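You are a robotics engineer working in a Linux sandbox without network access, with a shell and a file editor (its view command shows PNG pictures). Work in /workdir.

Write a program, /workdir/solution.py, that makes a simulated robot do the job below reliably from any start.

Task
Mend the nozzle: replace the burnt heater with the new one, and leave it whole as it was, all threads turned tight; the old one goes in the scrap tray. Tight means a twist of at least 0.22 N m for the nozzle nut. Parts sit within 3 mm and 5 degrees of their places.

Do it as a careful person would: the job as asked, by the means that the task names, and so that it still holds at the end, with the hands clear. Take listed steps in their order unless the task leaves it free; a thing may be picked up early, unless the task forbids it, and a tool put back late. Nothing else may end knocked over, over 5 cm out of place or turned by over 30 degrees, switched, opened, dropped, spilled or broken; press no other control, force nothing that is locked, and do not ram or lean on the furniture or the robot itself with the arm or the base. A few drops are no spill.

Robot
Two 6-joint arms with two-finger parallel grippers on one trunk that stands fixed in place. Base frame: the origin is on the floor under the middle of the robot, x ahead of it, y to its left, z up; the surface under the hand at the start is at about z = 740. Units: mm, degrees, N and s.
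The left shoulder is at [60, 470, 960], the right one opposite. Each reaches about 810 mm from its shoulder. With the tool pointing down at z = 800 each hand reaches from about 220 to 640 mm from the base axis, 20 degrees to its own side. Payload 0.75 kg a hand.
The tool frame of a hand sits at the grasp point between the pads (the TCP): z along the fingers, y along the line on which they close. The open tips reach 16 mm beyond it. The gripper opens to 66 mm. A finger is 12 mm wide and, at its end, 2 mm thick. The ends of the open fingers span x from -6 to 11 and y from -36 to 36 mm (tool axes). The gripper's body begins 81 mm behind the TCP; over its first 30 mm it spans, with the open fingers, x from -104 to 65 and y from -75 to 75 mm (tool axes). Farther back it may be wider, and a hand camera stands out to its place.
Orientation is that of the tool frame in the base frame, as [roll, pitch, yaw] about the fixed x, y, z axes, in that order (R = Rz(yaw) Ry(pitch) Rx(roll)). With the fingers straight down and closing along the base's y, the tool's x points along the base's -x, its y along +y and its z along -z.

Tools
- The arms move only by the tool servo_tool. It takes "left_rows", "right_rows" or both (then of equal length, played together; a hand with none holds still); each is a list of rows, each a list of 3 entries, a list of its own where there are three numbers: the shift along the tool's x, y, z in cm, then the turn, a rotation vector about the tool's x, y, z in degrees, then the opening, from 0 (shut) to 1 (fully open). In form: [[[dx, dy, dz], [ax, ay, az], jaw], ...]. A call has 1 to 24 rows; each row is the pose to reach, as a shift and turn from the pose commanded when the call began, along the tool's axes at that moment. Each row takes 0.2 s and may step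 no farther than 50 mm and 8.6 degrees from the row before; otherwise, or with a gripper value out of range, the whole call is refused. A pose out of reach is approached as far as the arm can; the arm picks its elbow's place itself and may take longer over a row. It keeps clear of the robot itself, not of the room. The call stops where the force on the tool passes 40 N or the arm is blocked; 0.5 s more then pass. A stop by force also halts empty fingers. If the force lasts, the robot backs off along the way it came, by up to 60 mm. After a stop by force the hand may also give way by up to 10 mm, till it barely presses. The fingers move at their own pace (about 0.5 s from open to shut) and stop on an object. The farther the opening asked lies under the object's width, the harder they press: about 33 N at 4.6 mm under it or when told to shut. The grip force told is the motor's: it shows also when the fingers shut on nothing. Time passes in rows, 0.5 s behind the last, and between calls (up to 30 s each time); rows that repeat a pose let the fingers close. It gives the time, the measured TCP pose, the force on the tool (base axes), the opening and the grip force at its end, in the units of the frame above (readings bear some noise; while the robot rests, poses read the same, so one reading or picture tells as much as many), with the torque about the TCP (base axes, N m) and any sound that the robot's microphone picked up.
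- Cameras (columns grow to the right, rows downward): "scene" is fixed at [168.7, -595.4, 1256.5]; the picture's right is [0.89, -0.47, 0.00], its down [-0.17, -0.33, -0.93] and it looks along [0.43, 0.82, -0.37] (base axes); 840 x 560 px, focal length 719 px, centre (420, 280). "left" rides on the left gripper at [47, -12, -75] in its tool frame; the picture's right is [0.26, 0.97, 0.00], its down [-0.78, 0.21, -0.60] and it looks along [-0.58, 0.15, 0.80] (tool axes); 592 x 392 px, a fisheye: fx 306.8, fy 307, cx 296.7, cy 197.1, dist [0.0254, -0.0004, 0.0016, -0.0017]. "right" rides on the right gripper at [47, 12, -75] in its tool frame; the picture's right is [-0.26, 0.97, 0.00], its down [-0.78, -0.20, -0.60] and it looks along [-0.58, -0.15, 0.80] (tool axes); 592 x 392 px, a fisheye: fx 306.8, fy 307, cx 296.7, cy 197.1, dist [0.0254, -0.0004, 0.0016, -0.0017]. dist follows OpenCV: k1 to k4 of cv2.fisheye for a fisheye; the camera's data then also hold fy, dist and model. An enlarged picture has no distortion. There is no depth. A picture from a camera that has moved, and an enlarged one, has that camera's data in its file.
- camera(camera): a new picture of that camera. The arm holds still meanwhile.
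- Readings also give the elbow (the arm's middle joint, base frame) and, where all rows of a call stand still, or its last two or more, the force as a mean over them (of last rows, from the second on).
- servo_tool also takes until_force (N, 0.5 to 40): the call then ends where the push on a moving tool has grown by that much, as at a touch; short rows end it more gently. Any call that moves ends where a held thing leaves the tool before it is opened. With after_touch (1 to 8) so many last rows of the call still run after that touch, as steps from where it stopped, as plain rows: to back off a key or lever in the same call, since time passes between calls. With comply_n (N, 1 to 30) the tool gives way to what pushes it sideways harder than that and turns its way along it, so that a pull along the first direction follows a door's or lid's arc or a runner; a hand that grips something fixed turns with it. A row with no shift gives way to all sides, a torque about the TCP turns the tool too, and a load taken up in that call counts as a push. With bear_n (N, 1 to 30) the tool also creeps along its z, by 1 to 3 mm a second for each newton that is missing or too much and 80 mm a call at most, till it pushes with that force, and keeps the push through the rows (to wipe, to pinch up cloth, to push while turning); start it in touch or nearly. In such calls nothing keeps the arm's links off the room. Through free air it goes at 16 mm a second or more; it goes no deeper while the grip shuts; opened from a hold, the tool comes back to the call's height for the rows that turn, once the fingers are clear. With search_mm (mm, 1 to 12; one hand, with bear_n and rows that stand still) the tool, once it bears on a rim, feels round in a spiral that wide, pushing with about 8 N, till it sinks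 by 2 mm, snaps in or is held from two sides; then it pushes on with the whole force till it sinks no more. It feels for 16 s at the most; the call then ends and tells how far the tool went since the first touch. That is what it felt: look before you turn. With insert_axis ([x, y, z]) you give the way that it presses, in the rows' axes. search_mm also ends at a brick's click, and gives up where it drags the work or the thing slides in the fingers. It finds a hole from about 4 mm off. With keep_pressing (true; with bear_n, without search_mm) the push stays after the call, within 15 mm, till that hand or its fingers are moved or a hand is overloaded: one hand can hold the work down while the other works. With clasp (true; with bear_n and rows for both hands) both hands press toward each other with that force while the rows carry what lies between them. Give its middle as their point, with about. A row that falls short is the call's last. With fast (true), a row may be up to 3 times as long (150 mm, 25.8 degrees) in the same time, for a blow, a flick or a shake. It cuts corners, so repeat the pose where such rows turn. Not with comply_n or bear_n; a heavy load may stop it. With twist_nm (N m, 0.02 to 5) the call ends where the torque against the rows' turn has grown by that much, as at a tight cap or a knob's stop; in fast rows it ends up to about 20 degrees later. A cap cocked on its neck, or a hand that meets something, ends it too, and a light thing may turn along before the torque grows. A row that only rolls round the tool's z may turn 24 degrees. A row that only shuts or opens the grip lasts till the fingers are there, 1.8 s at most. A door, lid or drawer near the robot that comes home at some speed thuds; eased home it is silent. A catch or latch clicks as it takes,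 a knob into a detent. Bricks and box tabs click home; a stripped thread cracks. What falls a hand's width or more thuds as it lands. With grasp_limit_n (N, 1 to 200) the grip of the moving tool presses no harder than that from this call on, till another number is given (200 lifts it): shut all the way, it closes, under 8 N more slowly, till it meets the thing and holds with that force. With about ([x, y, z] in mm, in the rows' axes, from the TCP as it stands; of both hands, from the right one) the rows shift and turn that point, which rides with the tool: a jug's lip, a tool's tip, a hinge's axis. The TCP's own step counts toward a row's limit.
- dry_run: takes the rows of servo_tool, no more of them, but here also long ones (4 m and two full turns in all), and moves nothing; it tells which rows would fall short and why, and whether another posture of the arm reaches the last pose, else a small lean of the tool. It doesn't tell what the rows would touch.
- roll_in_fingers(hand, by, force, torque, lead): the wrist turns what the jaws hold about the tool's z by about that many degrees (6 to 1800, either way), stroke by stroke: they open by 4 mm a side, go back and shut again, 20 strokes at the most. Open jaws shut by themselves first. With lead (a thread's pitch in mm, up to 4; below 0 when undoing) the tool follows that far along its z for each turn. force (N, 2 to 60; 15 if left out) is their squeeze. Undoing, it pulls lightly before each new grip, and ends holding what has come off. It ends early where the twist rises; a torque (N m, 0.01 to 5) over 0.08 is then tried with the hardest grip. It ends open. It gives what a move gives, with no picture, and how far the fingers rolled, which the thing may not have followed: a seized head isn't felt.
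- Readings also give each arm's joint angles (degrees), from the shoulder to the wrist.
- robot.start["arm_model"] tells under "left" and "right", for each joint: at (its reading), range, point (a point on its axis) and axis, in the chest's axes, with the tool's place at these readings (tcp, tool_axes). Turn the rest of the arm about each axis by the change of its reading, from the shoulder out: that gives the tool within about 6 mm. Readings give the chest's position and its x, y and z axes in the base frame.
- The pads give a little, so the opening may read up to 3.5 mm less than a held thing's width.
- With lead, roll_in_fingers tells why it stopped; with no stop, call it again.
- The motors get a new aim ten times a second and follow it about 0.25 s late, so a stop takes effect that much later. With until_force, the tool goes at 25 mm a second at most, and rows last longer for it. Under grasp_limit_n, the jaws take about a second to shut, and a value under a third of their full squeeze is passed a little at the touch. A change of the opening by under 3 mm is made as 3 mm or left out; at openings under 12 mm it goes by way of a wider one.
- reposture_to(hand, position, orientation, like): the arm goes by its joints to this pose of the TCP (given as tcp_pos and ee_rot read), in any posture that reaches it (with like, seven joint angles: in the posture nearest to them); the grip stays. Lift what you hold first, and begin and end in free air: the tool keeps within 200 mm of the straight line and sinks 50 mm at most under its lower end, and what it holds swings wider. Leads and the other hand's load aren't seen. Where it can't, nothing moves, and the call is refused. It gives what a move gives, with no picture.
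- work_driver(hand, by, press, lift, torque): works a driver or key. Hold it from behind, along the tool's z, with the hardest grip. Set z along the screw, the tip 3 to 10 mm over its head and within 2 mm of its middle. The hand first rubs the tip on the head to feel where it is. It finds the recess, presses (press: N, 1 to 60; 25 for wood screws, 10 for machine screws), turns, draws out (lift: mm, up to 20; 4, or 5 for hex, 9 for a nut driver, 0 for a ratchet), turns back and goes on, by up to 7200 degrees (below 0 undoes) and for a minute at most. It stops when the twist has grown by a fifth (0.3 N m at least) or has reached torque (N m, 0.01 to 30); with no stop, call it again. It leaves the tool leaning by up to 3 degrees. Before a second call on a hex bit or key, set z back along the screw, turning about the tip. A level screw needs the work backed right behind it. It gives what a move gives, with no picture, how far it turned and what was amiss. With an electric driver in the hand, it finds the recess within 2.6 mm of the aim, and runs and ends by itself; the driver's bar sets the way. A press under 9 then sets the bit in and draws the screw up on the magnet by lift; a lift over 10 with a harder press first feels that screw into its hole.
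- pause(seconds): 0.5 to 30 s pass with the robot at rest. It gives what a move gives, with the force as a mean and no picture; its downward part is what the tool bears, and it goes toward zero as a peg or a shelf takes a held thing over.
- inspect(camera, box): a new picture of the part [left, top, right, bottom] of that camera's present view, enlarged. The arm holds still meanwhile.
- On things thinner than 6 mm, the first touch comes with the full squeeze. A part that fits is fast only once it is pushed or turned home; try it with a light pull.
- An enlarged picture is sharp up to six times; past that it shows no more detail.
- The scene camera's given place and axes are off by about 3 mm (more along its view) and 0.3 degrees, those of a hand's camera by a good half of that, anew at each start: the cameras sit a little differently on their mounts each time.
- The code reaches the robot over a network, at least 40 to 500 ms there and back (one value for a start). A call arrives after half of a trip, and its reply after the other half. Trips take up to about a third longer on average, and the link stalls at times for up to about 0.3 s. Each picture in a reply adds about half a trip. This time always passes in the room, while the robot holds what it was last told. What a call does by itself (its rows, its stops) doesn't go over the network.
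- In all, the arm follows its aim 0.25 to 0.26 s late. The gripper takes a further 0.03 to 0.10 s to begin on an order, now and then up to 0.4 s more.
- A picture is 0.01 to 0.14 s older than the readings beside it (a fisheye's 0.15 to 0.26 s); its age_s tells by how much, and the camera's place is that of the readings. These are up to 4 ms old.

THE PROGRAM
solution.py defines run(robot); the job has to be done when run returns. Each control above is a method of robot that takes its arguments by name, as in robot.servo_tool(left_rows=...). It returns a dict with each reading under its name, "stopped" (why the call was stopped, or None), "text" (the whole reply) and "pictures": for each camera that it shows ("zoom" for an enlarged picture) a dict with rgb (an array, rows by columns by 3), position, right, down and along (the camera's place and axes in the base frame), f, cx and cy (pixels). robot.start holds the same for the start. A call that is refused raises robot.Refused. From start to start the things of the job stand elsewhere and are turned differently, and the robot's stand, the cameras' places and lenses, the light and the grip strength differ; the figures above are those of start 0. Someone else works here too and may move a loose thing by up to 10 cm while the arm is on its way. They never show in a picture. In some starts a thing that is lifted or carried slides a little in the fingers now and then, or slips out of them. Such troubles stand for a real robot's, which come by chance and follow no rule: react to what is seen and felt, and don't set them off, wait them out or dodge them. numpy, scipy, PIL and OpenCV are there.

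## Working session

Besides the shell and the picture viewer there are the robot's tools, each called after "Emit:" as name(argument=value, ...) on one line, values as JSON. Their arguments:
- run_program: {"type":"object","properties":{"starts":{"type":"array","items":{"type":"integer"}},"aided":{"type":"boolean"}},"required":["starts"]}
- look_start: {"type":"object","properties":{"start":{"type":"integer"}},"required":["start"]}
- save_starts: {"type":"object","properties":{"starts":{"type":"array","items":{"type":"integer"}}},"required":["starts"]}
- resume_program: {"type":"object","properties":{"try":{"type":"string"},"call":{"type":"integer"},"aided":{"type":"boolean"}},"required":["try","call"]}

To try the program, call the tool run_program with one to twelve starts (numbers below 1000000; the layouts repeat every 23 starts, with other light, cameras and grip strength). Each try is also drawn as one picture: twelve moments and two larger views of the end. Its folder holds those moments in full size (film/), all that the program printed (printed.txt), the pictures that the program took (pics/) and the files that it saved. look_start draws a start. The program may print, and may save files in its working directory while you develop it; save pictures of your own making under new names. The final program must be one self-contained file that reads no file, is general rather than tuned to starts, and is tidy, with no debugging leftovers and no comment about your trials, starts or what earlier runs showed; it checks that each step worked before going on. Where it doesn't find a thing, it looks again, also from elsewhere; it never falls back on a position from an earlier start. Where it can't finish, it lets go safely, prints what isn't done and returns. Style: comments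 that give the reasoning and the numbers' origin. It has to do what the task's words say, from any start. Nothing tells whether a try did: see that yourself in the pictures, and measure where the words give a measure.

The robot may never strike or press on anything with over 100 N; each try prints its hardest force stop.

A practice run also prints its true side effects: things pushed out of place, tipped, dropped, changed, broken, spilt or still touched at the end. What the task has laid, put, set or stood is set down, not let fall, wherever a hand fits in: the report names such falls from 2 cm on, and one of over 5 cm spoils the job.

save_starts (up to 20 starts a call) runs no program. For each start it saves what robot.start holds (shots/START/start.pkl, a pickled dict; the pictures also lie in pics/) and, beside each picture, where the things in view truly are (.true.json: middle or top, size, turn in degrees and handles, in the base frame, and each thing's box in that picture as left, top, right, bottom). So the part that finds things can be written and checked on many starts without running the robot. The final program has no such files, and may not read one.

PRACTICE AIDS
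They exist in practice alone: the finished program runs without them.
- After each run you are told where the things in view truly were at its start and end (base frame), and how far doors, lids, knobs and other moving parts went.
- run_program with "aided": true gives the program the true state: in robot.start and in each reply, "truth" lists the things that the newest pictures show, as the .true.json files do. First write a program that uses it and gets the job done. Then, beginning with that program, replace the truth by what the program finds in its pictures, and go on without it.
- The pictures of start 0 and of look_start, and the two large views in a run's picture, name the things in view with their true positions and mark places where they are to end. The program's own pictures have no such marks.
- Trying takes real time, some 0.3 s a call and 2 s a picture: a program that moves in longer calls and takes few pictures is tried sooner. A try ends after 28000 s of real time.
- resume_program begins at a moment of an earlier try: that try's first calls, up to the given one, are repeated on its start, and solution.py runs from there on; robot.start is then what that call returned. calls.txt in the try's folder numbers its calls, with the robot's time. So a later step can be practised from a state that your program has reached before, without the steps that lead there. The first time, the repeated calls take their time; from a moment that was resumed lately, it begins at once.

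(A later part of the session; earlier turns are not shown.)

Emit:
run_program(starts=[0,5,2,14], aided=true)

```text
start 0: the program ran to its end; ended at 241 s after 121 calls; force stops 0; side effects: none; picture: runs/013_start0/film.png
truly, at the start (base frame, mm): insulating ring middle [490.0, 200.0, 787.0], turned -90.0 degrees; new heater middle [617.0, 241.0, 771.0], turned 145.0 degrees; cover tube middle [490.0, 200.0, 825.0], turned -90.0 degrees; copper tip middle [490.0, 200.0, 877.0], turned -90.0 degrees; nozzle nut middle [490.0, 200.0, 872.0], turned -90.0 degrees; scrap top [560.0, -40.0, 744.0], turned -90.0 degrees; geared core middle [360.0, 580.0, 780.0], turned -81.0 degrees; scrap tray middle [560.0, -40.0, 757.0], turned -90.0 degrees; tip holder middle [570.0, 570.0, 751.0], turned -90.0 degrees
truly, at the end (base frame, mm): insulating ring middle [490.0, 200.0, 787.0], turned -90.0 degrees; new heater middle [494.0, 349.0, 771.0], turned 80.0 degrees; cover tube middle [490.0, 200.0, 825.0], turned -90.0 degrees; copper tip middle [490.0, 200.0, 877.0], turned -90.0 degrees; nozzle nut middle [490.0, 200.0, 878.0], turned -93.0 degrees; scrap top [560.0, -40.0, 744.0], turned -90.0 degrees

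start 5: the program ran to its end; ended at 474 s after 223 calls; force stops 0; side effects: hn cover was dropped, not set down; hn nut was dropped, not set down; hn heater was dropped, not set down; picture: runs/013_start5/film.png
truly, at the start (base frame, mm): insulating ring middle [490.0, 100.0, 787.0], turned -90.0 degrees; new heater middle [456.0, 222.0, 771.0], turned 58.0 degrees; cover tube middle [490.0, 100.0, 825.0], turned -90.0 degrees; copper tip middle [490.0, 100.0, 877.0], turned -90.0 degrees; nozzle nut middle [490.0, 100.0, 872.0], turned -90.0 degrees; scrap top [560.0, -140.0, 744.0], turned -90.0 degrees; scrap tray middle [560.0, -140.0, 757.0], turned -90.0 degrees
truly, at the end (base frame, mm): insulating ring middle [490.0, 100.0, 787.0], turned -90.0 degrees; new heater middle [449.0, 236.0, 771.0], turned -24.0 degrees; cover tube middle [438.0, 334.0, 759.0], turned -17.0 degrees; copper tip middle [490.0, 100.0, 877.0], turned -90.0 degrees; nozzle nut middle [586.0, 367.0, 753.0], turned -24.0 degrees; burnt heater middle [489.0, 100.0, 823.0], turned -90.0 degrees; scrap top [560.0, -140.0, 744.0], turned -90.0 degrees; geared core middle [360.0, 480.0, 780.0], turned -81.0 degrees
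Trying again, since the cover tube is out of reach.
Trying again, since the cover tube is out of reach.
Trying again, since the cover tube is out of reach.
Trying again, since the cover tube is out of reach.
Trying again, since the cover tube is out of reach.
Trying again, since the cover tube is out of reach.
Trying again, since the cover tube is out of reach.
Trying again, since the cover tube is out of reach.
Trying again, since the cover tube is out of reach.
Trying again, since the cover tube is out of reach.
Trying again, since the cover tube is out of reach.
Trying again, since the cover tube is out of reach.
Trying again, since the cover tube is out of reach.
Trying again, since the cover tube is out of reach.

start 2: the program ran to its end; ended at 323 s after 147 calls; force stops 0; side effects: none; picture: runs/013_start2/film.png
truly, at the start (base frame, mm): insulating ring middle [490.0, -100.0, 787.0], turned -90.0 degrees; new heater middle [553.0, 41.0, 771.0], turned 146.0 degrees; cover tube middle [490.0, -100.0, 825.0], turned -90.0 degrees; copper tip middle [490.0, -100.0, 877.0], turned -90.0 degrees; nozzle nut middle [490.0, -100.0, 872.0], turned -90.0 degrees; scrap top [560.0, -340.0, 744.0], turned -90.0 degrees; geared core middle [360.0, 280.0, 780.0], turned -81.0 degrees
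truly, at the end (base frame, mm): insulating ring middle [490.0, -100.0, 787.0], turned -90.0 degrees; new heater middle [375.0, -181.0, 771.0], turned -88.0 degrees; cover tube middle [490.0, -100.0, 825.0], turned -90.0 degrees; copper tip middle [490.0, -100.0, 877.0], turned -90.0 degrees; nozzle nut middle [490.0, -100.0, 878.0], turned -96.0 degrees; scrap top [560.0, -340.0, 744.0], turned -90.0 degrees; geared core middle [360.0, 280.0, 780.0], turned -81.0 degrees

start 14: the program ran to its end; ended at 924 s after 383 calls; force stops 0; side effects: hn heater was dropped, not set down; hn cover was dropped, not set down; hn nut was dropped, not set down; picture: runs/013_start14/film.png
truly, at the start (base frame, mm): insulating ring middle [490.0, 100.0, 787.0], turned -90.0 degrees; new heater middle [322.0, 102.0, 771.0], turned -42.0 degrees; cover tube middle [490.0, 100.0, 825.0], turned -90.0 degrees; copper tip middle [490.0, 100.0, 877.0], turned -90.0 degrees; nozzle nut middle [490.0, 100.0, 872.0], turned -90.0 degrees; scrap top [560.0, -140.0, 744.0], turned -90.0 degrees; geared core middle [360.0, 480.0, 780.0], turned -81.0 degrees
truly, at the end (base frame, mm): insulating ring middle [490.0, 100.0, 787.0], turned -90.0 degrees; new heater middle [339.0, 237.0, 771.0], turned -26.0 degrees; cover tube middle [384.0, 380.0, 759.0], turned -78.0 degrees; copper tip middle [490.0, 100.0, 877.0], turned -90.0 degrees; nozzle nut middle [535.0, 280.0, 753.0], turned -149.0 degrees; burnt heater middle [490.0, 100.0, 823.0], turned -87.0 degrees; scrap top [560.0, -140.0, 744.0], turned -90.0 degrees; geared core middle [360.0, 480.0, 780.0], turned -81.0 degrees
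Trying again, since the new heater is not where it was.
Trying again, since the new heater is not where it was.
Trying again, since the new heater is not where it was.
Trying again, since the new heater is not where it was.
Trying again, since the new heater is not where it was.
Trying again, since the new heater is not where it was.
Trying again, since the new heater is not where it was.
Trying again, since the new heater is not where it was.
Trying again, since the new heater is not where it was.
Trying again, since the new heater is not where it was.
Trying again, since the new heater is not where it was.
Trying again, since the new heater is not where it was.
Trying again, since the new heater is not where it was.
Trying again, since the new heater is not where it was.
Trying again, since the nozzle nut lies another way round.
Trying again, since the cover tube is not where it was.
Trying again, since the cover tube is out of reach.
Trying again, since the cover tube is out of reach.
Trying again, since the cover tube is out of reach.
Trying again, since the cover tube is out of reach.
Trying again, since the cover tube is out of reach.
Trying again, since the cover tube is out of reach.
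Trying again, since the cover tube is out of reach.
Trying again, since the cover tube is out of reach.
Trying again, since the cover tube is out of reach.
Trying again, since the cover tube is out of reach.
Trying again, since the cover tube is out of reach.
Trying again, since the cover tube is out of reach.
Trying again, since the cover tube is out of reach.
```

```bash
cd /workdir; wc -l src/*.py; cat src/a_geometry.py src/c_arm.py
```

```text
  265 src/a_geometry.py
  268 src/b_vision.py
  251 src/c_arm.py
  255 src/d_job.py
  442 src/e_steps.py
 1481 total
"""Replace the burnt heater of the hot-runner nozzle.

The nozzle is a stack on a bolted post: ring, heater, cover tube, copper tip, nut.
The tip's collar (17 mm) is slimmer than the thread (20 mm) that heater and cover must
pass anyway, so the tip stays in its seat.  The order is: nut off, cover off, old heater
to the tray, new heater on, cover on, nut on and tight.

The arms are soft and read some millimetres and degrees wrong, while the fits leave about
1 mm.  So every part is measured by fitting its known outline to a picture, the bolted
base serves as the yardstick for the arm, and the joints' friction is offset in each move.

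Units: mm, N, N m; angles in degrees unless a name says otherwise.
"""
import collections
import copy
import itertools

import cv2
import numpy as np
from scipy.spatial.transform import Rotation

TABLE = 740.0  # height of the work top, from the robot's description
X, Y, Z = np.eye(3)


class Trouble(Exception):
    """A step did not work; the text says what was seen or felt."""


class Missing(Trouble):
    """No camera shows a thing from anywhere, so that trying again is of no use."""


# ---------------------------------------------------------------- poses

def turn(axis, degrees):
    """Rotation matrix about a unit axis."""
    return Rotation.from_rotvec(np.radians(degrees) * np.asarray(axis, float)).as_matrix()


def rotvec(matrix):
    """Rotation vector of a matrix, in degrees."""
    return Rotation.from_matrix(matrix).as_rotvec(degrees=True)


def swing(a, b):
    """The smallest rotation that takes unit vector a to unit vector b."""
    normal = np.cross(a, b)
    size = np.linalg.norm(normal)
    if size < 1e-9:
        return np.eye(3) if a @ b > 0 else turn(X, 180)
    return turn(normal / size, np.degrees(np.arctan2(size, a @ b)))


def bearing(vector):
    """Direction of a vector seen from above."""
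    return np.degrees(np.arctan2(vector[1], vector[0]))


def angle_between(a, b):
    return np.degrees(np.arccos(np.clip(a @ b, -1, 1)))


class Pose:
    """A rigid frame: origin p, axes in the columns of R."""

    def __init__(self, p, R=None):
        self.p = np.array(p, float)
        self.R = np.eye(3) if R is None else np.array(R, float)

    def __matmul__(self, other):
        return Pose(self(other.p), self.R @ other.R)

    def __call__(self, points):
        return np.asarray(points, float) @ self.R.T + self.p

    def inverse(self):
        return Pose(-self.R.T @ self.p, self.R.T)

    def shifted(self, step):
        return Pose(self.p + step, self.R)

    def turned(self, rotation, about):
        return Pose(about + rotation @ (self.p - about), rotation @ self.R)

    def towards(self, other, share):
        step = Rotation.from_rotvec(share * rotvec(other.R @ self.R.T), degrees=True)
        return Pose(self.p + share * (other.p - self.p), step.as_matrix() @ self.R)

    @property
    def axis(self):
        return self.R[:, 2]


# ---------------------------------------------------------------- shapes

class Solid:
    """An upright cylinder (half = radius) or box (half = two half widths) on a shape's axis.

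    trust weighs its edges in a fit; colour names the test that its surface should pass.
    """

    def __init__(self, half, low, high, trust=1.0, colour=None):
        self.round = np.isscalar(half)
        self.half = np.array([half, half] if self.round else half, float)
        self.low, self.high, self.trust, self.colour = low, high, trust, colour

    def hides(self, points, eye):
        """Which of the points have this solid between themselves and the eye."""
        skin = 0.15  # points on the solid's own surface must stay visible
        way = eye - points
        way = np.where(np.abs(way) < 1e-9, 1e-9, way)
        first = (np.r_[-self.half, self.low] + skin - points) / way
        last = (np.r_[self.half, self.high] - skin - points) / way
        enter = np.maximum(np.minimum(first, last).max(1), 0)
        leave = np.minimum(np.maximum(first, last).min(1), 1)
        if self.round:
            a = (way[:, :2] ** 2).sum(1)
            b = (points[:, :2] * way[:, :2]).sum(1)
            c = (points[:, :2] ** 2).sum(1) - (self.half[0] - skin) ** 2
            root = np.sqrt(np.maximum(b * b - a * c, 0))
            enter, leave = np.maximum(enter, (-b - root) / a), np.minimum(leave, (root - b) / a)
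        return enter < leave

    def distance(self, points):
        """Distance of points from the solid, negative inside."""
        if self.round:
            sides = [np.hypot(points[:, 0], points[:, 1]) - self.half[0]]
        else:
            sides = list((np.abs(points[:, :2]) - self.half).T)
        gaps = np.array(sides + [np.maximum(self.low - points[:, 2], points[:, 2] - self.high)])
        return np.linalg.norm(np.maximum(gaps, 0), axis=0) + np.minimum(gaps.max(0), 0)

    def hull(self, margin=0.0):
        """Points round the lower rim, then round the upper one, that span the solid."""
        rim = circle_points(1, 0, 0.4)[0][:, :2] if self.round else [(1, 1), (-1, 1), (-1, -1), (1, -1)]
        return np.array([[*(self.half + margin) * xy, z]
                         for z in (self.low - margin, self.high + margin) for xy in rim])

    def edges(self, eye, step):
        """Rims and side outlines as seen from the eye: a list of (points, tangents)."""
        if not self.round:
            c = self.hull()
            return [line_points(c[k + i], c[k + (i + 1) % 4], step) for k in (0, 4) for i in range(4)]
        radius, away = self.half[0], np.hypot(eye[0], eye[1])
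        found = [circle_points(radius, z, step) for z in (self.low, self.high)]
        if away > 1.02 * radius:
            for side in (1, -1):
                foot = radius * turn(Z, bearing(eye) + side * np.degrees(np.arccos(radius / away))) @ X
                found.append(line_points(foot + self.low * Z, foot + self.high * Z, step))
        return found

    def surface(self, eye):
        """Some points on the faces that are turned to the eye."""
        if self.round:
            return np.array([self.half[0] * turn(Z, bearing(eye) + a) @ X + z * Z for a in (-45, 0, 45)
                             for z in np.linspace(self.low, self.high, 6)[1:-1]])
        return np.array([[i * self.half[0], j * self.half[1], self.high]
                         for i in (-0.8, 0, 0.8) for j in (-0.8, -0.4, 0, 0.4, 0.8)])


def line_points(a, b, step):
    length = np.linalg.norm(b - a)
    count = max(1, int(length / step))
    return a + np.outer((np.arange(count) + 0.5) / count, b - a), np.tile((b - a) / length, (count, 1))


def circle_points(radius, z, step):
    a = np.linspace(0, 2 * np.pi, max(12, int(2 * np.pi * radius / step)), endpoint=False)
    return (np.c_[radius * np.cos(a), radius * np.sin(a), np.full(len(a), z)],
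            np.c_[-np.sin(a), np.cos(a), np.zeros(len(a))])


class Shape:
    """Solids on one axis, origin at the foot; rims are further circular edges as (radius, z).

    mouth is the radius of the opening in the top, through which rims in the bore can be seen.
    """

    def __init__(self, name, solids, rims=(), mouth=0.0):
        self.name, self.solids, self.rims, self.mouth = name, solids, rims, mouth
        self.radius = max(s.half.max() for s in solids)
        self.height = max([s.high for s in solids] + [z for _, z in rims])
        self.round = all(s.round for s in solids)

    def hides(self, points, eye):
        return np.any([s.hides(points, eye) for s in self.solids], axis=0)

    def outline(self, eye, step):
        """Visible edge points with their tangents and weights; all in the shape's frame."""
        pieces = [(p, t, s.trust) for s in self.solids for p, t in s.edges(eye, step)]
        pieces += [(*circle_points(radius, z, step), 1.0) for radius, z in self.rims]
        points = np.concatenate([p for p, _, _ in pieces])
        tangents = np.concatenate([t for _, t, _ in pieces])
        weights = np.concatenate([np.full(len(p), w) for p, _, w in pieces])
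        seen = ~self.hides(points, eye)
        if eye[2] > self.height:
            at_top = points + (eye - points) * (self.height - points[:, 2:]) / (eye[2] - points[:, 2:])
            seen |= np.hypot(at_top[:, 0], at_top[:, 1]) < self.mouth
        return points[seen], tangents[seen], weights[seen]

    def swatches(self, eye):
        """(colour, visible surface points) for each solid with a telling colour."""
        patches = [(s.colour, s.surface(eye)) for s in self.solids if s.colour]
        return [(colour, points[~self.hides(points, eye)]) for colour, points in patches]


# Sizes are those at which the edges show in enlarged pictures, chamfers and windings included.
HEATER_RIMS = [(12.3, 62), (11.3, 61), (12.3, 0)]
NEW_HEATER = Shape("new heater", [Solid(15.15, 0.5, 62, colour="brass")], HEATER_RIMS, 12.3)
OLD_HEATER = Shape("burnt heater", [Solid(15.15, 0.5, 62, colour="dark")], HEATER_RIMS, 12.3)
COVER = Shape("cover tube", [Solid(19.1, 0.3, 67, colour="steel")], [(11.2, 67), (19.1, 63.7), (16, 0)])
NUT = Shape("nozzle nut", [Solid(17.1, 0.3, 24.7, colour="dark")], [(16.8, 25), (5.8, 25), (17.1, 22), (10.2, 0)])
HEATERS = (NEW_HEATER, OLD_HEATER)  # both ends of a heater are alike
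TRAY = Shape("scrap tray", [Solid((60, 80), 0, 35, colour="red")])

# Heights on the nozzle, above the table.
RING_TOP, POST_TOP, THREAD_TOP, COLLAR_TOP, TIP_TOP = 52.0, 117.0, 131.5, 140.0, 155.0
NUT_SEAT = RING_TOP + COVER.height
PITCH, THREAD_TURNS = 1.5, 4.0
NUT_FREE = NUT_SEAT + PITCH * THREAD_TURNS
# Plate, block, neck, ring, post, thread and the tip's collar and cone.  The ring has some play
# and the thread shows many edges, so they count for less in a fit.
BASE = [Solid((44.65, 69.7), 0.5, 11.5, colour="dark"), Solid((29.5, 33.9), 11.5, 29.5, 0.5), Solid(25, 29.5, 42, 0.5),
        Solid(22.1, 42, RING_TOP, 0.3), Solid(11, RING_TOP, POST_TOP - 1.5),
        Solid(9.8, POST_TOP - 1.5, THREAD_TOP, 0.3), Solid(8.5, THREAD_TOP, COLLAR_TOP - 0.3),
        Solid(5, COLLAR_TOP - 0.3, 144, 0.2), Solid(2.5, 144, TIP_TOP - 2, 0.0)]


def nozzle_shape(stack):
    """The nozzle with the given parts on it; stack maps each part to the height of its foot."""
    parts = [Solid(s.radius, z, z + s.height, 1.0 if s is NUT else 0.2, s.solids[0].colour)
             for s, z in stack.items()]
    return Shape("nozzle", BASE + parts)


class Body:
    """A shape at a pose in the room."""

    def __init__(self, shape, pose):
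        self.shape, self.pose = shape, pose

    @property
    def middle(self):
        return self.pose(Z * self.shape.height / 2)

    def shifted(self, step):
        return Body(self.shape, self.pose.shifted(step))

    def turned(self, rotation):
        return Body(self.shape, self.pose.turned(rotation, self.middle))

    def flipped(self):
        return self.turned(turn(self.pose.R @ X, 180))

    def distance(self, points):
        local = self.pose.inverse()(points)
        return np.min([s.distance(local) for s in self.shape.solids], axis=0)

    def hulls(self, margin=0.0):
        return [self.pose(s.hull(margin)) for s in self.shape.solids]

    def points(self):
        return np.concatenate(self.hulls())



# ---------------------------------------------------------------- arm

UPPER, FORE, HAND = 305.8, 300.0, 200.0  # link lengths from the arm model; HAND is wrist to TCP
REACH = 588.0  # shoulder to wrist; the robot stops following a little beyond this
# Joint ranges (waist, shoulder, elbow, forearm roll, wrist pitch, wrist roll) with some margin;
# the wrist pitch also keeps clear of the stretched wrist and of the hand meeting the forearm.
RANGE = np.array([[-120, -45, 20, -100, 15, -165], [120, 79, 150, 100, 106, 165]])
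# Command minus reading for a joint that is falling (first row) or rising: friction and weight.
# The shoulder's 2.2 degrees are 20 mm at the hand.
LAG = np.array([[-0.1, -1.6, -0.35, -0.16, -0.3, -0.1], [0.14, 0.5, 0.4, 0.12, 0.15, 0.2]])
STILL = np.array([0.02, 0.07, 0.04, 0.05, 0.05, 0.2])  # joint steps too small to be worth making
DOWN = np.diag([-1.0, 1.0, -1.0])  # fingers down, camera on the -x side
FULL_OPENING = 66.0


def hand_turn(heading, tilt):
    """Fingers down, then leaning by `tilt` toward the compass heading; the camera is behind them."""
    return turn(Z, heading) @ DOWN @ turn(Y, -tilt)


def finger_hulls(opening):
    """Both fingers in the tool frame, as wedges traced from the hand camera's pictures."""
    sections = ((17, -3, 9, 4), (-45, -12, 28, 26), (-62, -14, 34, 32))  # z, x from, x to, thickness
    return [np.array([(x, side * (opening / 2 + y), z) for z, low, high, thick in sections
                      for x in (low, high) for y in (0, thick)], float) for side in (1, -1)]


# The gripper's body as the description gives it, the camera, and the way up to the wrist.
HAND_HULL = np.array([(x, y, z) for x in np.linspace(-104, 65, 8) for y in np.linspace(-75, 75, 7) for z in (-81, -111)]
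                     + [(47 + x, y, -70) for x in (-20, 20) for y in (-32, 0, 32)]
                     + [(x, y, z) for x in (-55, 0, 55) for y in (-45, 0, 45) for z in (-140, -170, -200, -230)], float)


def eased(count):
    """Shares of a way for `count` rows, starting and ending gently."""
    return (1 - np.cos(np.pi * np.arange(1, count + 1) / count)) / 2


def row_count(a, b, pace):
    """Rows for an eased move whose fastest row goes `pace` mm or a sixth as many degrees."""
    return max(1, int(np.ceil(1.57 * max(np.linalg.norm(b.p - a.p), 6 * np.linalg.norm(rotvec(b.R @ a.R.T))) / pace)))


class Arm:
    """One arm with its gripper and camera.

    reading is the pose that the motors report, pose the true one as last calibrated, and
    command the pose last asked for, from which the robot counts the rows of a call.
    """

    def __init__(self, robot, side):
        self.robot, self.side = robot, side
        self.shoulder = np.add(robot.start["chest position"], robot.start["arm_model"][side]["point"][1])
        self.error = Pose(np.zeros(3))  # true against read pose, in axes that turn with the waist
        self.calibrated = False
        self.jaw, self.held = 1.0, None
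        self.note(robot.start)
        self.command = self.reading
        self.lens = Camera(robot.start["pictures"][side]).moved(self.reading.inverse())

    def note(self, reply):
        rotation = Rotation.from_euler("xyz", reply[self.side + "_ee_rot"], degrees=True)
        self.reading = Pose(reply[self.side + "_tcp_pos"], rotation.as_matrix())
        self.opening = reply[self.side + "_opening"]
        self.twist = self.reading.axis @ reply[self.side + "_torque"]

    # Geometry

    def joints(self, pose):
        wrist = pose.p - HAND * pose.axis - self.shoulder
        bend = np.arccos(np.clip((wrist @ wrist - UPPER ** 2 - FORE ** 2) / (2 * UPPER * FORE), -1, 1))
        lean = (np.arctan2(np.hypot(wrist[0], wrist[1]), wrist[2])
                - np.arctan2(FORE * np.sin(bend), UPPER + FORE * np.cos(bend)))
        m = (turn(Z, bearing(wrist)) @ turn(Y, np.degrees(lean + bend))).T @ pose.R
        return np.r_[bearing(wrist), np.degrees([lean, bend, np.arctan2(m[1, 2], m[0, 2]), np.arccos(m[2, 2]),
                                                 np.arctan2(m[2, 1], -m[2, 0])])]

    def pose_at(self, joints):
        pose = Pose(self.shoulder)
        for angle, axis, length in zip(joints, (Z, Y, Y, Z, Y, Z), (0, UPPER, FORE, 0, HAND, 0)):
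            pose = pose @ Pose(np.zeros(3), turn(axis, angle)) @ Pose(length * Z)
        return pose

    def heading(self, point):
        return bearing(point - self.shoulder)

    def as_true(self, pose):
        waist = turn(Z, self.heading(pose.p))
        return Pose(pose.p + waist @ self.error.p, waist @ self.error.R @ waist.T @ pose.R)

    def as_read(self, pose):
        waist = turn(Z, self.heading(pose.p - turn(Z, self.heading(pose.p)) @ self.error.p))
        return Pose(pose.p - waist @ self.error.p, waist @ self.error.R.T @ waist.T @ pose.R)

    @property
    def pose(self):
        return self.as_true(self.reading)

    def correct(self, motion):
        """Take it that the hand truly is where this motion brings its supposed pose."""
        true, waist = motion @ self.pose, turn(Z, self.heading(self.reading.p))
        self.error = Pose(waist.T @ (true.p - self.reading.p), waist.T @ true.R @ self.reading.R.T @ waist)
        self.calibrated = True

    def stretch(self, pose):
        return np.linalg.norm(pose.p - HAND * pose.axis - self.shoulder)

    def reaches(self, pose):
        read = self.as_read(pose)
        joints = self.joints(read)
        return self.stretch(read) < REACH and (RANGE[0] < joints).all() and (joints < RANGE[1]).all()

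    def aim(self, pose):
        """Joint angles for a true pose; beyond its reach the hand leans outward as far as it must."""
        read = self.as_read(pose)
        across = turn(Z, self.heading(read.p)) @ -Y
        for _ in range(200):
            if self.stretch(read) < REACH:
                return self.joints(read)
            read = read.turned(turn(across, 0.2), read.p)
        raise Trouble("a pose is out of reach")

    def fingers(self):
        return [self.pose(hull) for hull in finger_hulls(self.opening)]

    def load(self):
        """The held part where it is in the room."""
        return Body(self.held.shape, self.pose @ self.held.pose)

    def holds(self):
        """Whether the opening fits the held part.  The pads give, so it reads about 1 mm under the width."""
        return self.held is not None and abs(self.opening - (2 * self.held.shape.radius - 1)) < 2.5

    # Motion

    def call(self, rows, end, **options):
        """Play rows that end at the command `end`; returns why they were stopped, if they were."""
        try:
            reply = self.robot.servo_tool(**{self.side + "_rows": rows}, **options)
        except self.robot.Refused as refusal:
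            raise Trouble(f"the {self.side} arm refused a move: {refusal}") from refusal
        self.note(reply)
        self.command = end
        if reply["stopped"]:  # the robot has put its command back to about where the hand got
            self.command = self.reading
        return reply["stopped"]

    def send(self, commands):
        steps = [self.command]
        for pose in commands:  # no row may go over 50 mm or 8.6 degrees
            last, count = steps[-1], row_count(steps[-1], pose, 75)
            steps += [last.towards(pose, (k + 1) / count) for k in range(count)]
        for first in range(1, len(steps), 24):
            part = steps[first:first + 24]
            shifts = [self.command.inverse() @ pose for pose in part]
            stopped = self.call([[(s.p / 10).tolist(), rotvec(s.R).tolist(), self.jaw] for s in shifts], part[-1])
            if stopped:
                raise Trouble(f"the {self.side} arm was stopped: {stopped}")

    def lags(self, joints):
        """The farther out the wrist is, the more the shoulder has to lift and the more the arm sags."""
        out = np.sin(np.radians([joints[1], joints[1] + joints[2]])) @ [UPPER, FORE]
        lag = LAG + np.interp(out, [460, 530], [0, 1]) * np.array([0, -0.5, 0.42, 0, -0.3, 0])
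        lag[0, 1] += np.interp(out, [300, 400, 520], [0.5, 0, -0.55])
        return lag

    def follow(self, aims):
        """Run through joint angles, each joint led by the lag that belongs to its direction."""
        at = self.joints(self.reading)
        lag, commands = self.joints(self.command) - at, []
        for aim in aims:
            moving = np.abs(aim - at) > STILL
            lag = np.where(moving, np.where(aim > at, *self.lags(aim)[::-1]), lag)
            if not commands:  # take up the friction first, so that all joints start together
                commands.append(at + lag)
            at = np.where(moving, aim, at)
            commands.append(at + lag)
        self.send([self.pose_at(joints) for joints in commands + commands[-1:]])

    def line(self, start, goal, pace):
        return [self.aim(start.towards(goal, share)) for share in eased(row_count(start, goal, pace))]

    def move(self, *goals, pace=18.0):
        """Go through true poses in straight lines."""
        self.follow([aim for a, b in zip((self.pose, *goals), goals) for aim in self.line(a, b, pace)])

    def settle(self, goal, within):
        """Come down on a pose till the hand is within so many millimetres of it sideways.

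        Most of a miss is chance, so the hand mainly tries again; only what the tries have
        in common is offset, soonest in height.  The waist alone can be nudged reliably.
        """
        waist, misses, trim = turn(Z, self.heading(goal.p)), [], np.zeros(3)
        for _ in range(7):
            miss = waist.T @ (goal.p - self.pose.p)
            if abs(miss[2]) < 2 and np.hypot(miss[0], miss[1]) < within:
                return
            if abs(miss[2]) < 2 and abs(miss[0]) < 0.8 * within:
                self.move(self.pose.shifted(miss[1] * waist @ Y))
                continue
            aim = goal.shifted(waist @ trim)
            self.move(*([aim] if miss[2] < -8 else [aim.shifted(10 * Z), aim]), pace=8)
            misses.append(waist.T @ (aim.p - self.pose.p))
            trim = np.sum(misses, axis=0) / (len(misses) + np.array([2, 2, 0.5]))

    def press(self, goal, depth):
        """Lower the hand to `depth` mm under a pose; how far above that pose it was held up.

        The soft arm pushes with about 0.8 N for each millimetre that it falls short.
        """
        self.move(goal.shifted(-depth * Z), pace=6)
        return self.pose.p[2] - goal.p[2]

    def relax(self):
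        """Put the command in the middle of the friction, where the hand pushes on nothing."""
        at = self.joints(self.reading)
        self.send([self.pose_at(at + self.lags(at).mean(0))])

    def set_jaw(self, opening, **options):
        self.jaw = min(1.0, opening / FULL_OPENING)
        self.call([[[0, 0, 0], [0, 0, 0], self.jaw]] * 2, self.command, **options)

    def roll(self, degrees, advance=0.0, pace=23.5, **options):
        """Turn the wrist alone, clockwise as seen from behind, and advance along the fingers.

        Returns why it was stopped, if it was.
        """
        count = int(np.ceil(abs(degrees) / pace))
        for first in range(0, count, 24):
            shares = np.arange(1, min(24, count - first) + 1) / count
            rows = [[[0, 0, advance / 10 * share], [0, 0, degrees * share], self.jaw] for share in shares]
            end = self.command @ Pose(advance * shares[-1] * Z, turn(Z, degrees * shares[-1]))
            stopped = self.call(rows, end, **options)
            if stopped:
                return stopped
        return None

    # Pictures

    def view(self, points=None, margin=0.0):
        """A picture by the hand's camera, enlarged to these points if any, with the fingers masked."""
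        if points is None:
            picture = self.robot.camera(camera=self.side)["pictures"][self.side]
        else:
            box = self.lens.moved(self.pose).box(points, margin)
            picture = self.robot.inspect(camera=self.side, box=box)["pictures"]["zoom"]
        view = View(picture)
        self.reading = view.pose @ self.lens.pose.inverse()  # the joints may have crept since the last reply
        return view.moved(self.pose @ self.reading.inverse()).masked(self.fingers())
```

```bash
cd /workdir; cat src/d_job.py
```

```text
# ---------------------------------------------------------------- the bench

LIKELY, SURE = 0.3, 0.48  # support for a closer look, and to trust a fit; right fits get 0.55 to 0.85
RESTING = ((20, 20, 0.3), (0.05, 0.05, 10))  # leeway of a thing that rests on the table
SEAT = {OLD_HEATER: RING_TOP, NEW_HEATER: RING_TOP, COVER: RING_TOP, NUT: NUT_FREE}
MIDDLE = np.array([500, 0, TABLE])  # of what the arms can reach
POST_TILT = 15  # lean of the hand at the post: enough for reach, little enough to see the base


def standing(shape, point):
    return Body(shape, Pose([point[0], point[1], TABLE]))


def lying(shape, point, direction):
    """A part on its side, its top toward a compass direction."""
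    body = standing(shape, point).turned(turn(Z, direction) @ turn(Y, 90))
    return body.shifted((shape.radius - shape.height / 2) * Z)


def postures(shape, point):
    """The outlines that a thing at rest on the table can have."""
    if shape.round:
        return [standing(shape, point)] + [lying(shape, point, a) for a in range(0, 180, 15)]
    return [standing(shape, point).turned(turn(Z, a)) for a in range(0, 180, 15)]


def is_upright(body):
    return body.pose.axis[2] > 0.95


def spread(a, b):
    """Distance of two points seen from above."""
    return np.linalg.norm((a - b)[:2])


class Bench:
    """What is known of the things on the table, and the ways to look at them and move among them."""

    def __init__(self, robot):
        self.robot = robot
        self.arms = [Arm(robot, "left"), Arm(robot, "right")]
        self.arm = None  # the one at work; the other rests
        self.scene_lens, self.scene_error = Camera(robot.start["pictures"]["scene"]), Pose(np.zeros(3))
        self.base = None  # pose of the nozzle's plate
        self.stack = {COVER: RING_TOP, OLD_HEATER: RING_TOP, NUT: NUT_SEAT}
        self.loose = {}
        self.last_place = {}  # where a hand last had or saw a thing

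    @property
    def nozzle(self):
        hidden = HEATERS if COVER in self.stack else ()
        return Body(nozzle_shape({s: z for s, z in self.stack.items() if s not in hidden}), self.base)

    def on_post(self, shape, height):
        return Body(shape, Pose(self.base(height * Z)))

    def bodies(self, but=()):
        return ([self.nozzle] if self.base else []) + [b for s, b in self.loose.items() if s not in but]

    def nearest_arm(self, point):
        return min(self.arms, key=lambda arm: spread(arm.shoulder, point))

    # Moving

    def clearance(self, tool):
        """How near the hand at this pose, with its load, comes to the table and the known things."""
        hulls = [HAND_HULL, *finger_hulls(FULL_OPENING)] + ([self.arm.held.points()] if self.arm.held else [])
        points = tool(np.concatenate(hulls))
        return min([points[:, 2].min() - TABLE] + [body.distance(points).min() for body in self.bodies()])

    def travel(self, goal):
        """Go up, across by the joints and down, as high as the things on the way ask for.

        Longer ways are high enough for a load to clear unknown things as tall as the parts.
        """
        arm, start = self.arm, self.arm.pose
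        if row_count(start, goal, 30) < 3:
            return arm.move(goal)
        lowest = TABLE + (140 if spread(start.p, goal.p) > 150 else 0)
        for height in np.clip(max(start.p[2], goal.p[2]), lowest, TABLE + 250) + np.arange(0, 260, 20):
            up, over = (pose.shifted(max(0, height - pose.p[2]) * Z) for pose in (start, goal))
            first, last = arm.aim(up), arm.aim(over)
            count = max(row_count(up, over, 30), int(np.abs(last - first).max() / 4))
            across = [first + share * (last - first) for share in eased(count)]
            if all(self.clearance(arm.as_true(arm.pose_at(joints))) > 22 for joints in across):
                return arm.follow(arm.line(start, up, 30) + across + arm.line(over, goal, 30))
        raise Trouble("there is no free way for the hand")

    def rest(self):
        """Draw the hand back and up, clear of the work, the other arm and the scene camera's view."""
        heading = -62 * np.sign(self.arm.shoulder[1])
        self.travel(Pose(self.arm.shoulder + turn(Z, heading) @ [300, 0, 120], hand_turn(heading, 0)))

    def use(self, arm):
        if arm is not self.arm:
            self.rest()
            self.arm = arm
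        if self.base and not arm.calibrated:
            self.view_nozzle()

    def stand_off(self, point, short, height, tilt):
        """Bring the hand to a look-out short of a point.  The farther it must stay, the more it leans."""
        heading, away = self.arm.heading(point), spread(point, self.arm.shoulder)
        radius = np.clip(away - short, 260, 500)
        tilt = np.clip(tilt + np.degrees(np.arctan2(away - short - radius, height + 150)), -10, 25)
        place = self.arm.shoulder + turn(Z, heading) @ X * radius
        self.travel(Pose([*place[:2], TABLE + height], hand_turn(heading, tilt)))

    # Looking

    def scene(self, points=None, margin=0.0):
        """A picture by the scene camera, enlarged to these points if any."""
        if points is None:
            picture = self.robot.camera(camera="scene")["pictures"]["scene"]
        else:
            box = self.scene_lens.moved(self.scene_error).box(points, margin)
            picture = self.robot.inspect(camera="scene", box=box)["pictures"]["zoom"]
        return View(picture).moved(self.scene_error)

    def outlooks(self, around=None):
        """Bring one camera after another to bear on the table; yields the way to take its pictures."""
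        places = [MIDDLE + [x, y, 0] for y in (120, -120, 400, -400) for x in (-80, 150)]
        for place in ([] if around is None else [around]) + [None] + places:
            if place is None:
                self.rest()
                yield self.scene
            else:
                if spread(place, self.arm.shoulder) > 650:
                    self.use(self.nearest_arm(place))
                self.stand_off(place, 60, 300, -10)
                yield self.arm.view

    def sight(self, look, body, slack, leeway, variants=()):
        """Fit a body that is within `slack` mm of its supposed place, in an enlarged picture."""
        view = look(body.points(), slack + 6)
        away = np.linalg.norm(body.middle - view.pose.p)
        nearer = [other for other in self.loose.values()
                  if other.shape not in (body.shape, TRAY) and np.linalg.norm(other.middle - view.pose.p) < away]
        if self.arm.held:
            nearer.append(self.arm.load())
        view = view.masked([hull for other in nearer for hull in other.hulls(1.5)])
        spacing = np.clip(slack / 6, 1.5, 4)
        return view, *best_fit(view, sweep(view, [body, *variants], slack, spacing, 2), spacing, leeway)

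    def examine(self, look, body, slack):
        """Fit a loose thing; a cover or nut also the other way round, which its openings and groove tell."""
        leeway = ((20, 20, 3), (2, 2, 10))
        turned = [body.turned(turn(Z, a)) for a in (-8, 8) if body.shape is TRAY or not is_upright(body)]
        view, seen, support = self.sight(look, body, slack, leeway, turned)
        if seen and body.shape in (COVER, NUT):
            other, rating = best_fit(view, [seen.flipped()], 1.5, leeway)
            if rating > support:
                return other, rating
        return seen, support

    def find_nozzle(self):
        """The round stem is found first, whatever the plate's turn; then the plate."""
        whole = nozzle_shape({COVER: RING_TOP, NUT: NUT_SEAT})
        for look in self.outlooks():
            view = look()
            stems = sweep(view, [standing(Shape("stem", whole.solids[2:]), MIDDLE)], 450, 5)
            guesses = [best for stem in stems for best in shortlist(
                view, [Body(whole, stem.pose).turned(turn(Z, a)) for a in range(-90, 90, 10)], grid(8, 4), 4, 1)]
            seen, support = best_fit(view, guesses, 3, RESTING if look == self.scene else (20, 6))
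            if support > SURE:
                return Pose([*seen.pose.p[:2], TABLE], turn(Z, bearing(seen.pose.R @ X)))
        raise Trouble("the nozzle was not found")

    def search(self, look, shape):
        """Look for a loose thing, near its last place first.  An enlarged picture must bear out a find."""
        view = look().masked([hull for body in self.bodies([shape, TRAY]) for hull in body.hulls()])
        near = [(self.last_place[shape], 130)] if shape in self.last_place else []
        spacing = 5 if shape.round else 12
        for middle, reach in near + [(MIDDLE, 560)] * 2:
            guesses = sweep(view, postures(shape, middle), reach, spacing)
            rough, support = best_fit(view, guesses, 0.6 * spacing, RESTING)
            if support > LIKELY:
                seen, support = self.examine(look, rough, 8)
                if support > (SURE if shape.round else LIKELY):
                    self.loose[shape] = seen
                    return True
                view = view.masked(rough.hulls())
        return False

    def find_on_post(self, shape, low, high):
        """Enter a part in the stack if it shows on the post with its foot between these heights."""
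        part = self.on_post(shape, low)
        view = self.arm.view(np.r_[part.points(), self.on_post(shape, high).points()], 6)
        guesses = shortlist(view, [part.shifted(z * Z) for z in np.arange(0, high - low + 1, 1.5)], grid(1.5, 1.5), 1.5, 4)
        seen, support = best_fit(view, guesses, 1.5, ((0.3, 0.3, 10), 0.3))
        self.stack.pop(shape, None)
        if support > SURE - 0.06:  # the post fills the opening, so fewer edges match
            self.stack[shape] = seen.pose.p[2] - TABLE
        note("on post", shape.name, self.stack.get(shape))
        return shape in self.stack

    def locate(self, shape):
        """Where a thing is; a missing one is searched for."""
        if shape not in self.stack and shape not in self.loose:
            last = self.last_place.get(shape)
            if last is not None and spread(last, self.base.p) < 60:
                self.view_nozzle()
                self.find_on_post(shape, SEAT[shape] - 6, COLLAR_TOP + 2)
            if shape not in self.stack and not any(self.search(look, shape) for look in self.outlooks(last)):
                raise Missing(f"the {shape.name} was not found")
        return self.on_post(shape, self.stack[shape]) if shape in self.stack else self.loose[shape]

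    def view_nozzle(self):
        self.stand_off(self.base.p, 75, 215, POST_TILT)
        self.calibrate()

    def calibrate(self, close=False):
        """Look at the nozzle and put any difference down to the arm's readings.

        close: the hand has moved little since the last look, so only its position is corrected.
        """
        arm, nozzle = self.arm, self.nozzle
        tries = [(4, (3, 0.05))] * close + [(6, (5, 0.5)), (16, (20, 2))] * arm.calibrated + [(55, (20, 8))]
        for slack, leeway in tries:
            variants = [nozzle.shifted(z * Z).turned(turn(Z, a)) for z in (-14, 0, 14) for a in (-4, 0, 4) if slack > 20]
            _, seen, support = self.sight(arm.view, nozzle, slack, leeway, variants)
            if support > LIKELY and slack > 20:  # a first rough fit is followed by a sharper picture
                _, seen, support = self.sight(arm.view, seen, 6, leeway)
            if support > SURE:
                return arm.correct(nozzle.pose @ seen.pose.inverse())
        raise Trouble("the hand's camera does not show the nozzle as it should be")

    def measure_load(self):
        """See how the part sits in the fingers: it may have slid along the pads or swung between them."""
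        arm = self.arm
        load, tool = arm.load(), arm.pose
        if not arm.holds():
            raise Trouble(f"the fingers are {arm.opening:.0f} mm apart and don't hold the {load.shape.name}")
        for reach, swings in ((15, range(-12, 13, 3)), (30, range(-45, 46, 3))):
            view = arm.view(load.points(), reach - 4)
            swung = [Body(load.shape, load.pose.turned(turn(tool.R @ Y, a), tool.p)) for a in swings]
            slides = grid(reach, reach / 12, tool.R @ X, tool.axis)
            # The camera's mount is up to 2 mm off, so even a centred part can show to one side.
            guesses = [guess for y in (-1.6, 0, 1.6) for guess in shortlist(view, swung, slides + y * tool.R @ Y, reach / 12, 2)]
            seen, support = best_fit(view, [load] + guesses, 1.2, (5, 5))
            if support > SURE:
                arm.held = Body(load.shape, arm.pose.inverse() @ seen.pose)
                return
        raise Trouble(f"the {load.shape.name} does not show in the fingers as it should")

    def spots(self, shape, middle):
        """Bare places on the table round a point, nearest first, but not so near an arm that its wrist is stretched."""
        self.stand_off(middle, 60, 300, -10)
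        view = self.arm.view().masked(self.arm.load().hulls(3) if self.arm.held else [])
        places = middle + grid(200, 25)
        room = np.min([body.distance(places + 5 * Z) for body in self.bodies([shape])], axis=0)
        places = [place for place in places[room > 70] if spread(place, self.nearest_arm(place).shoulder) > 390]
        return [place for place in sorted(places, key=lambda place: spread(place, middle)) if view.is_bare(place, 42)]
```

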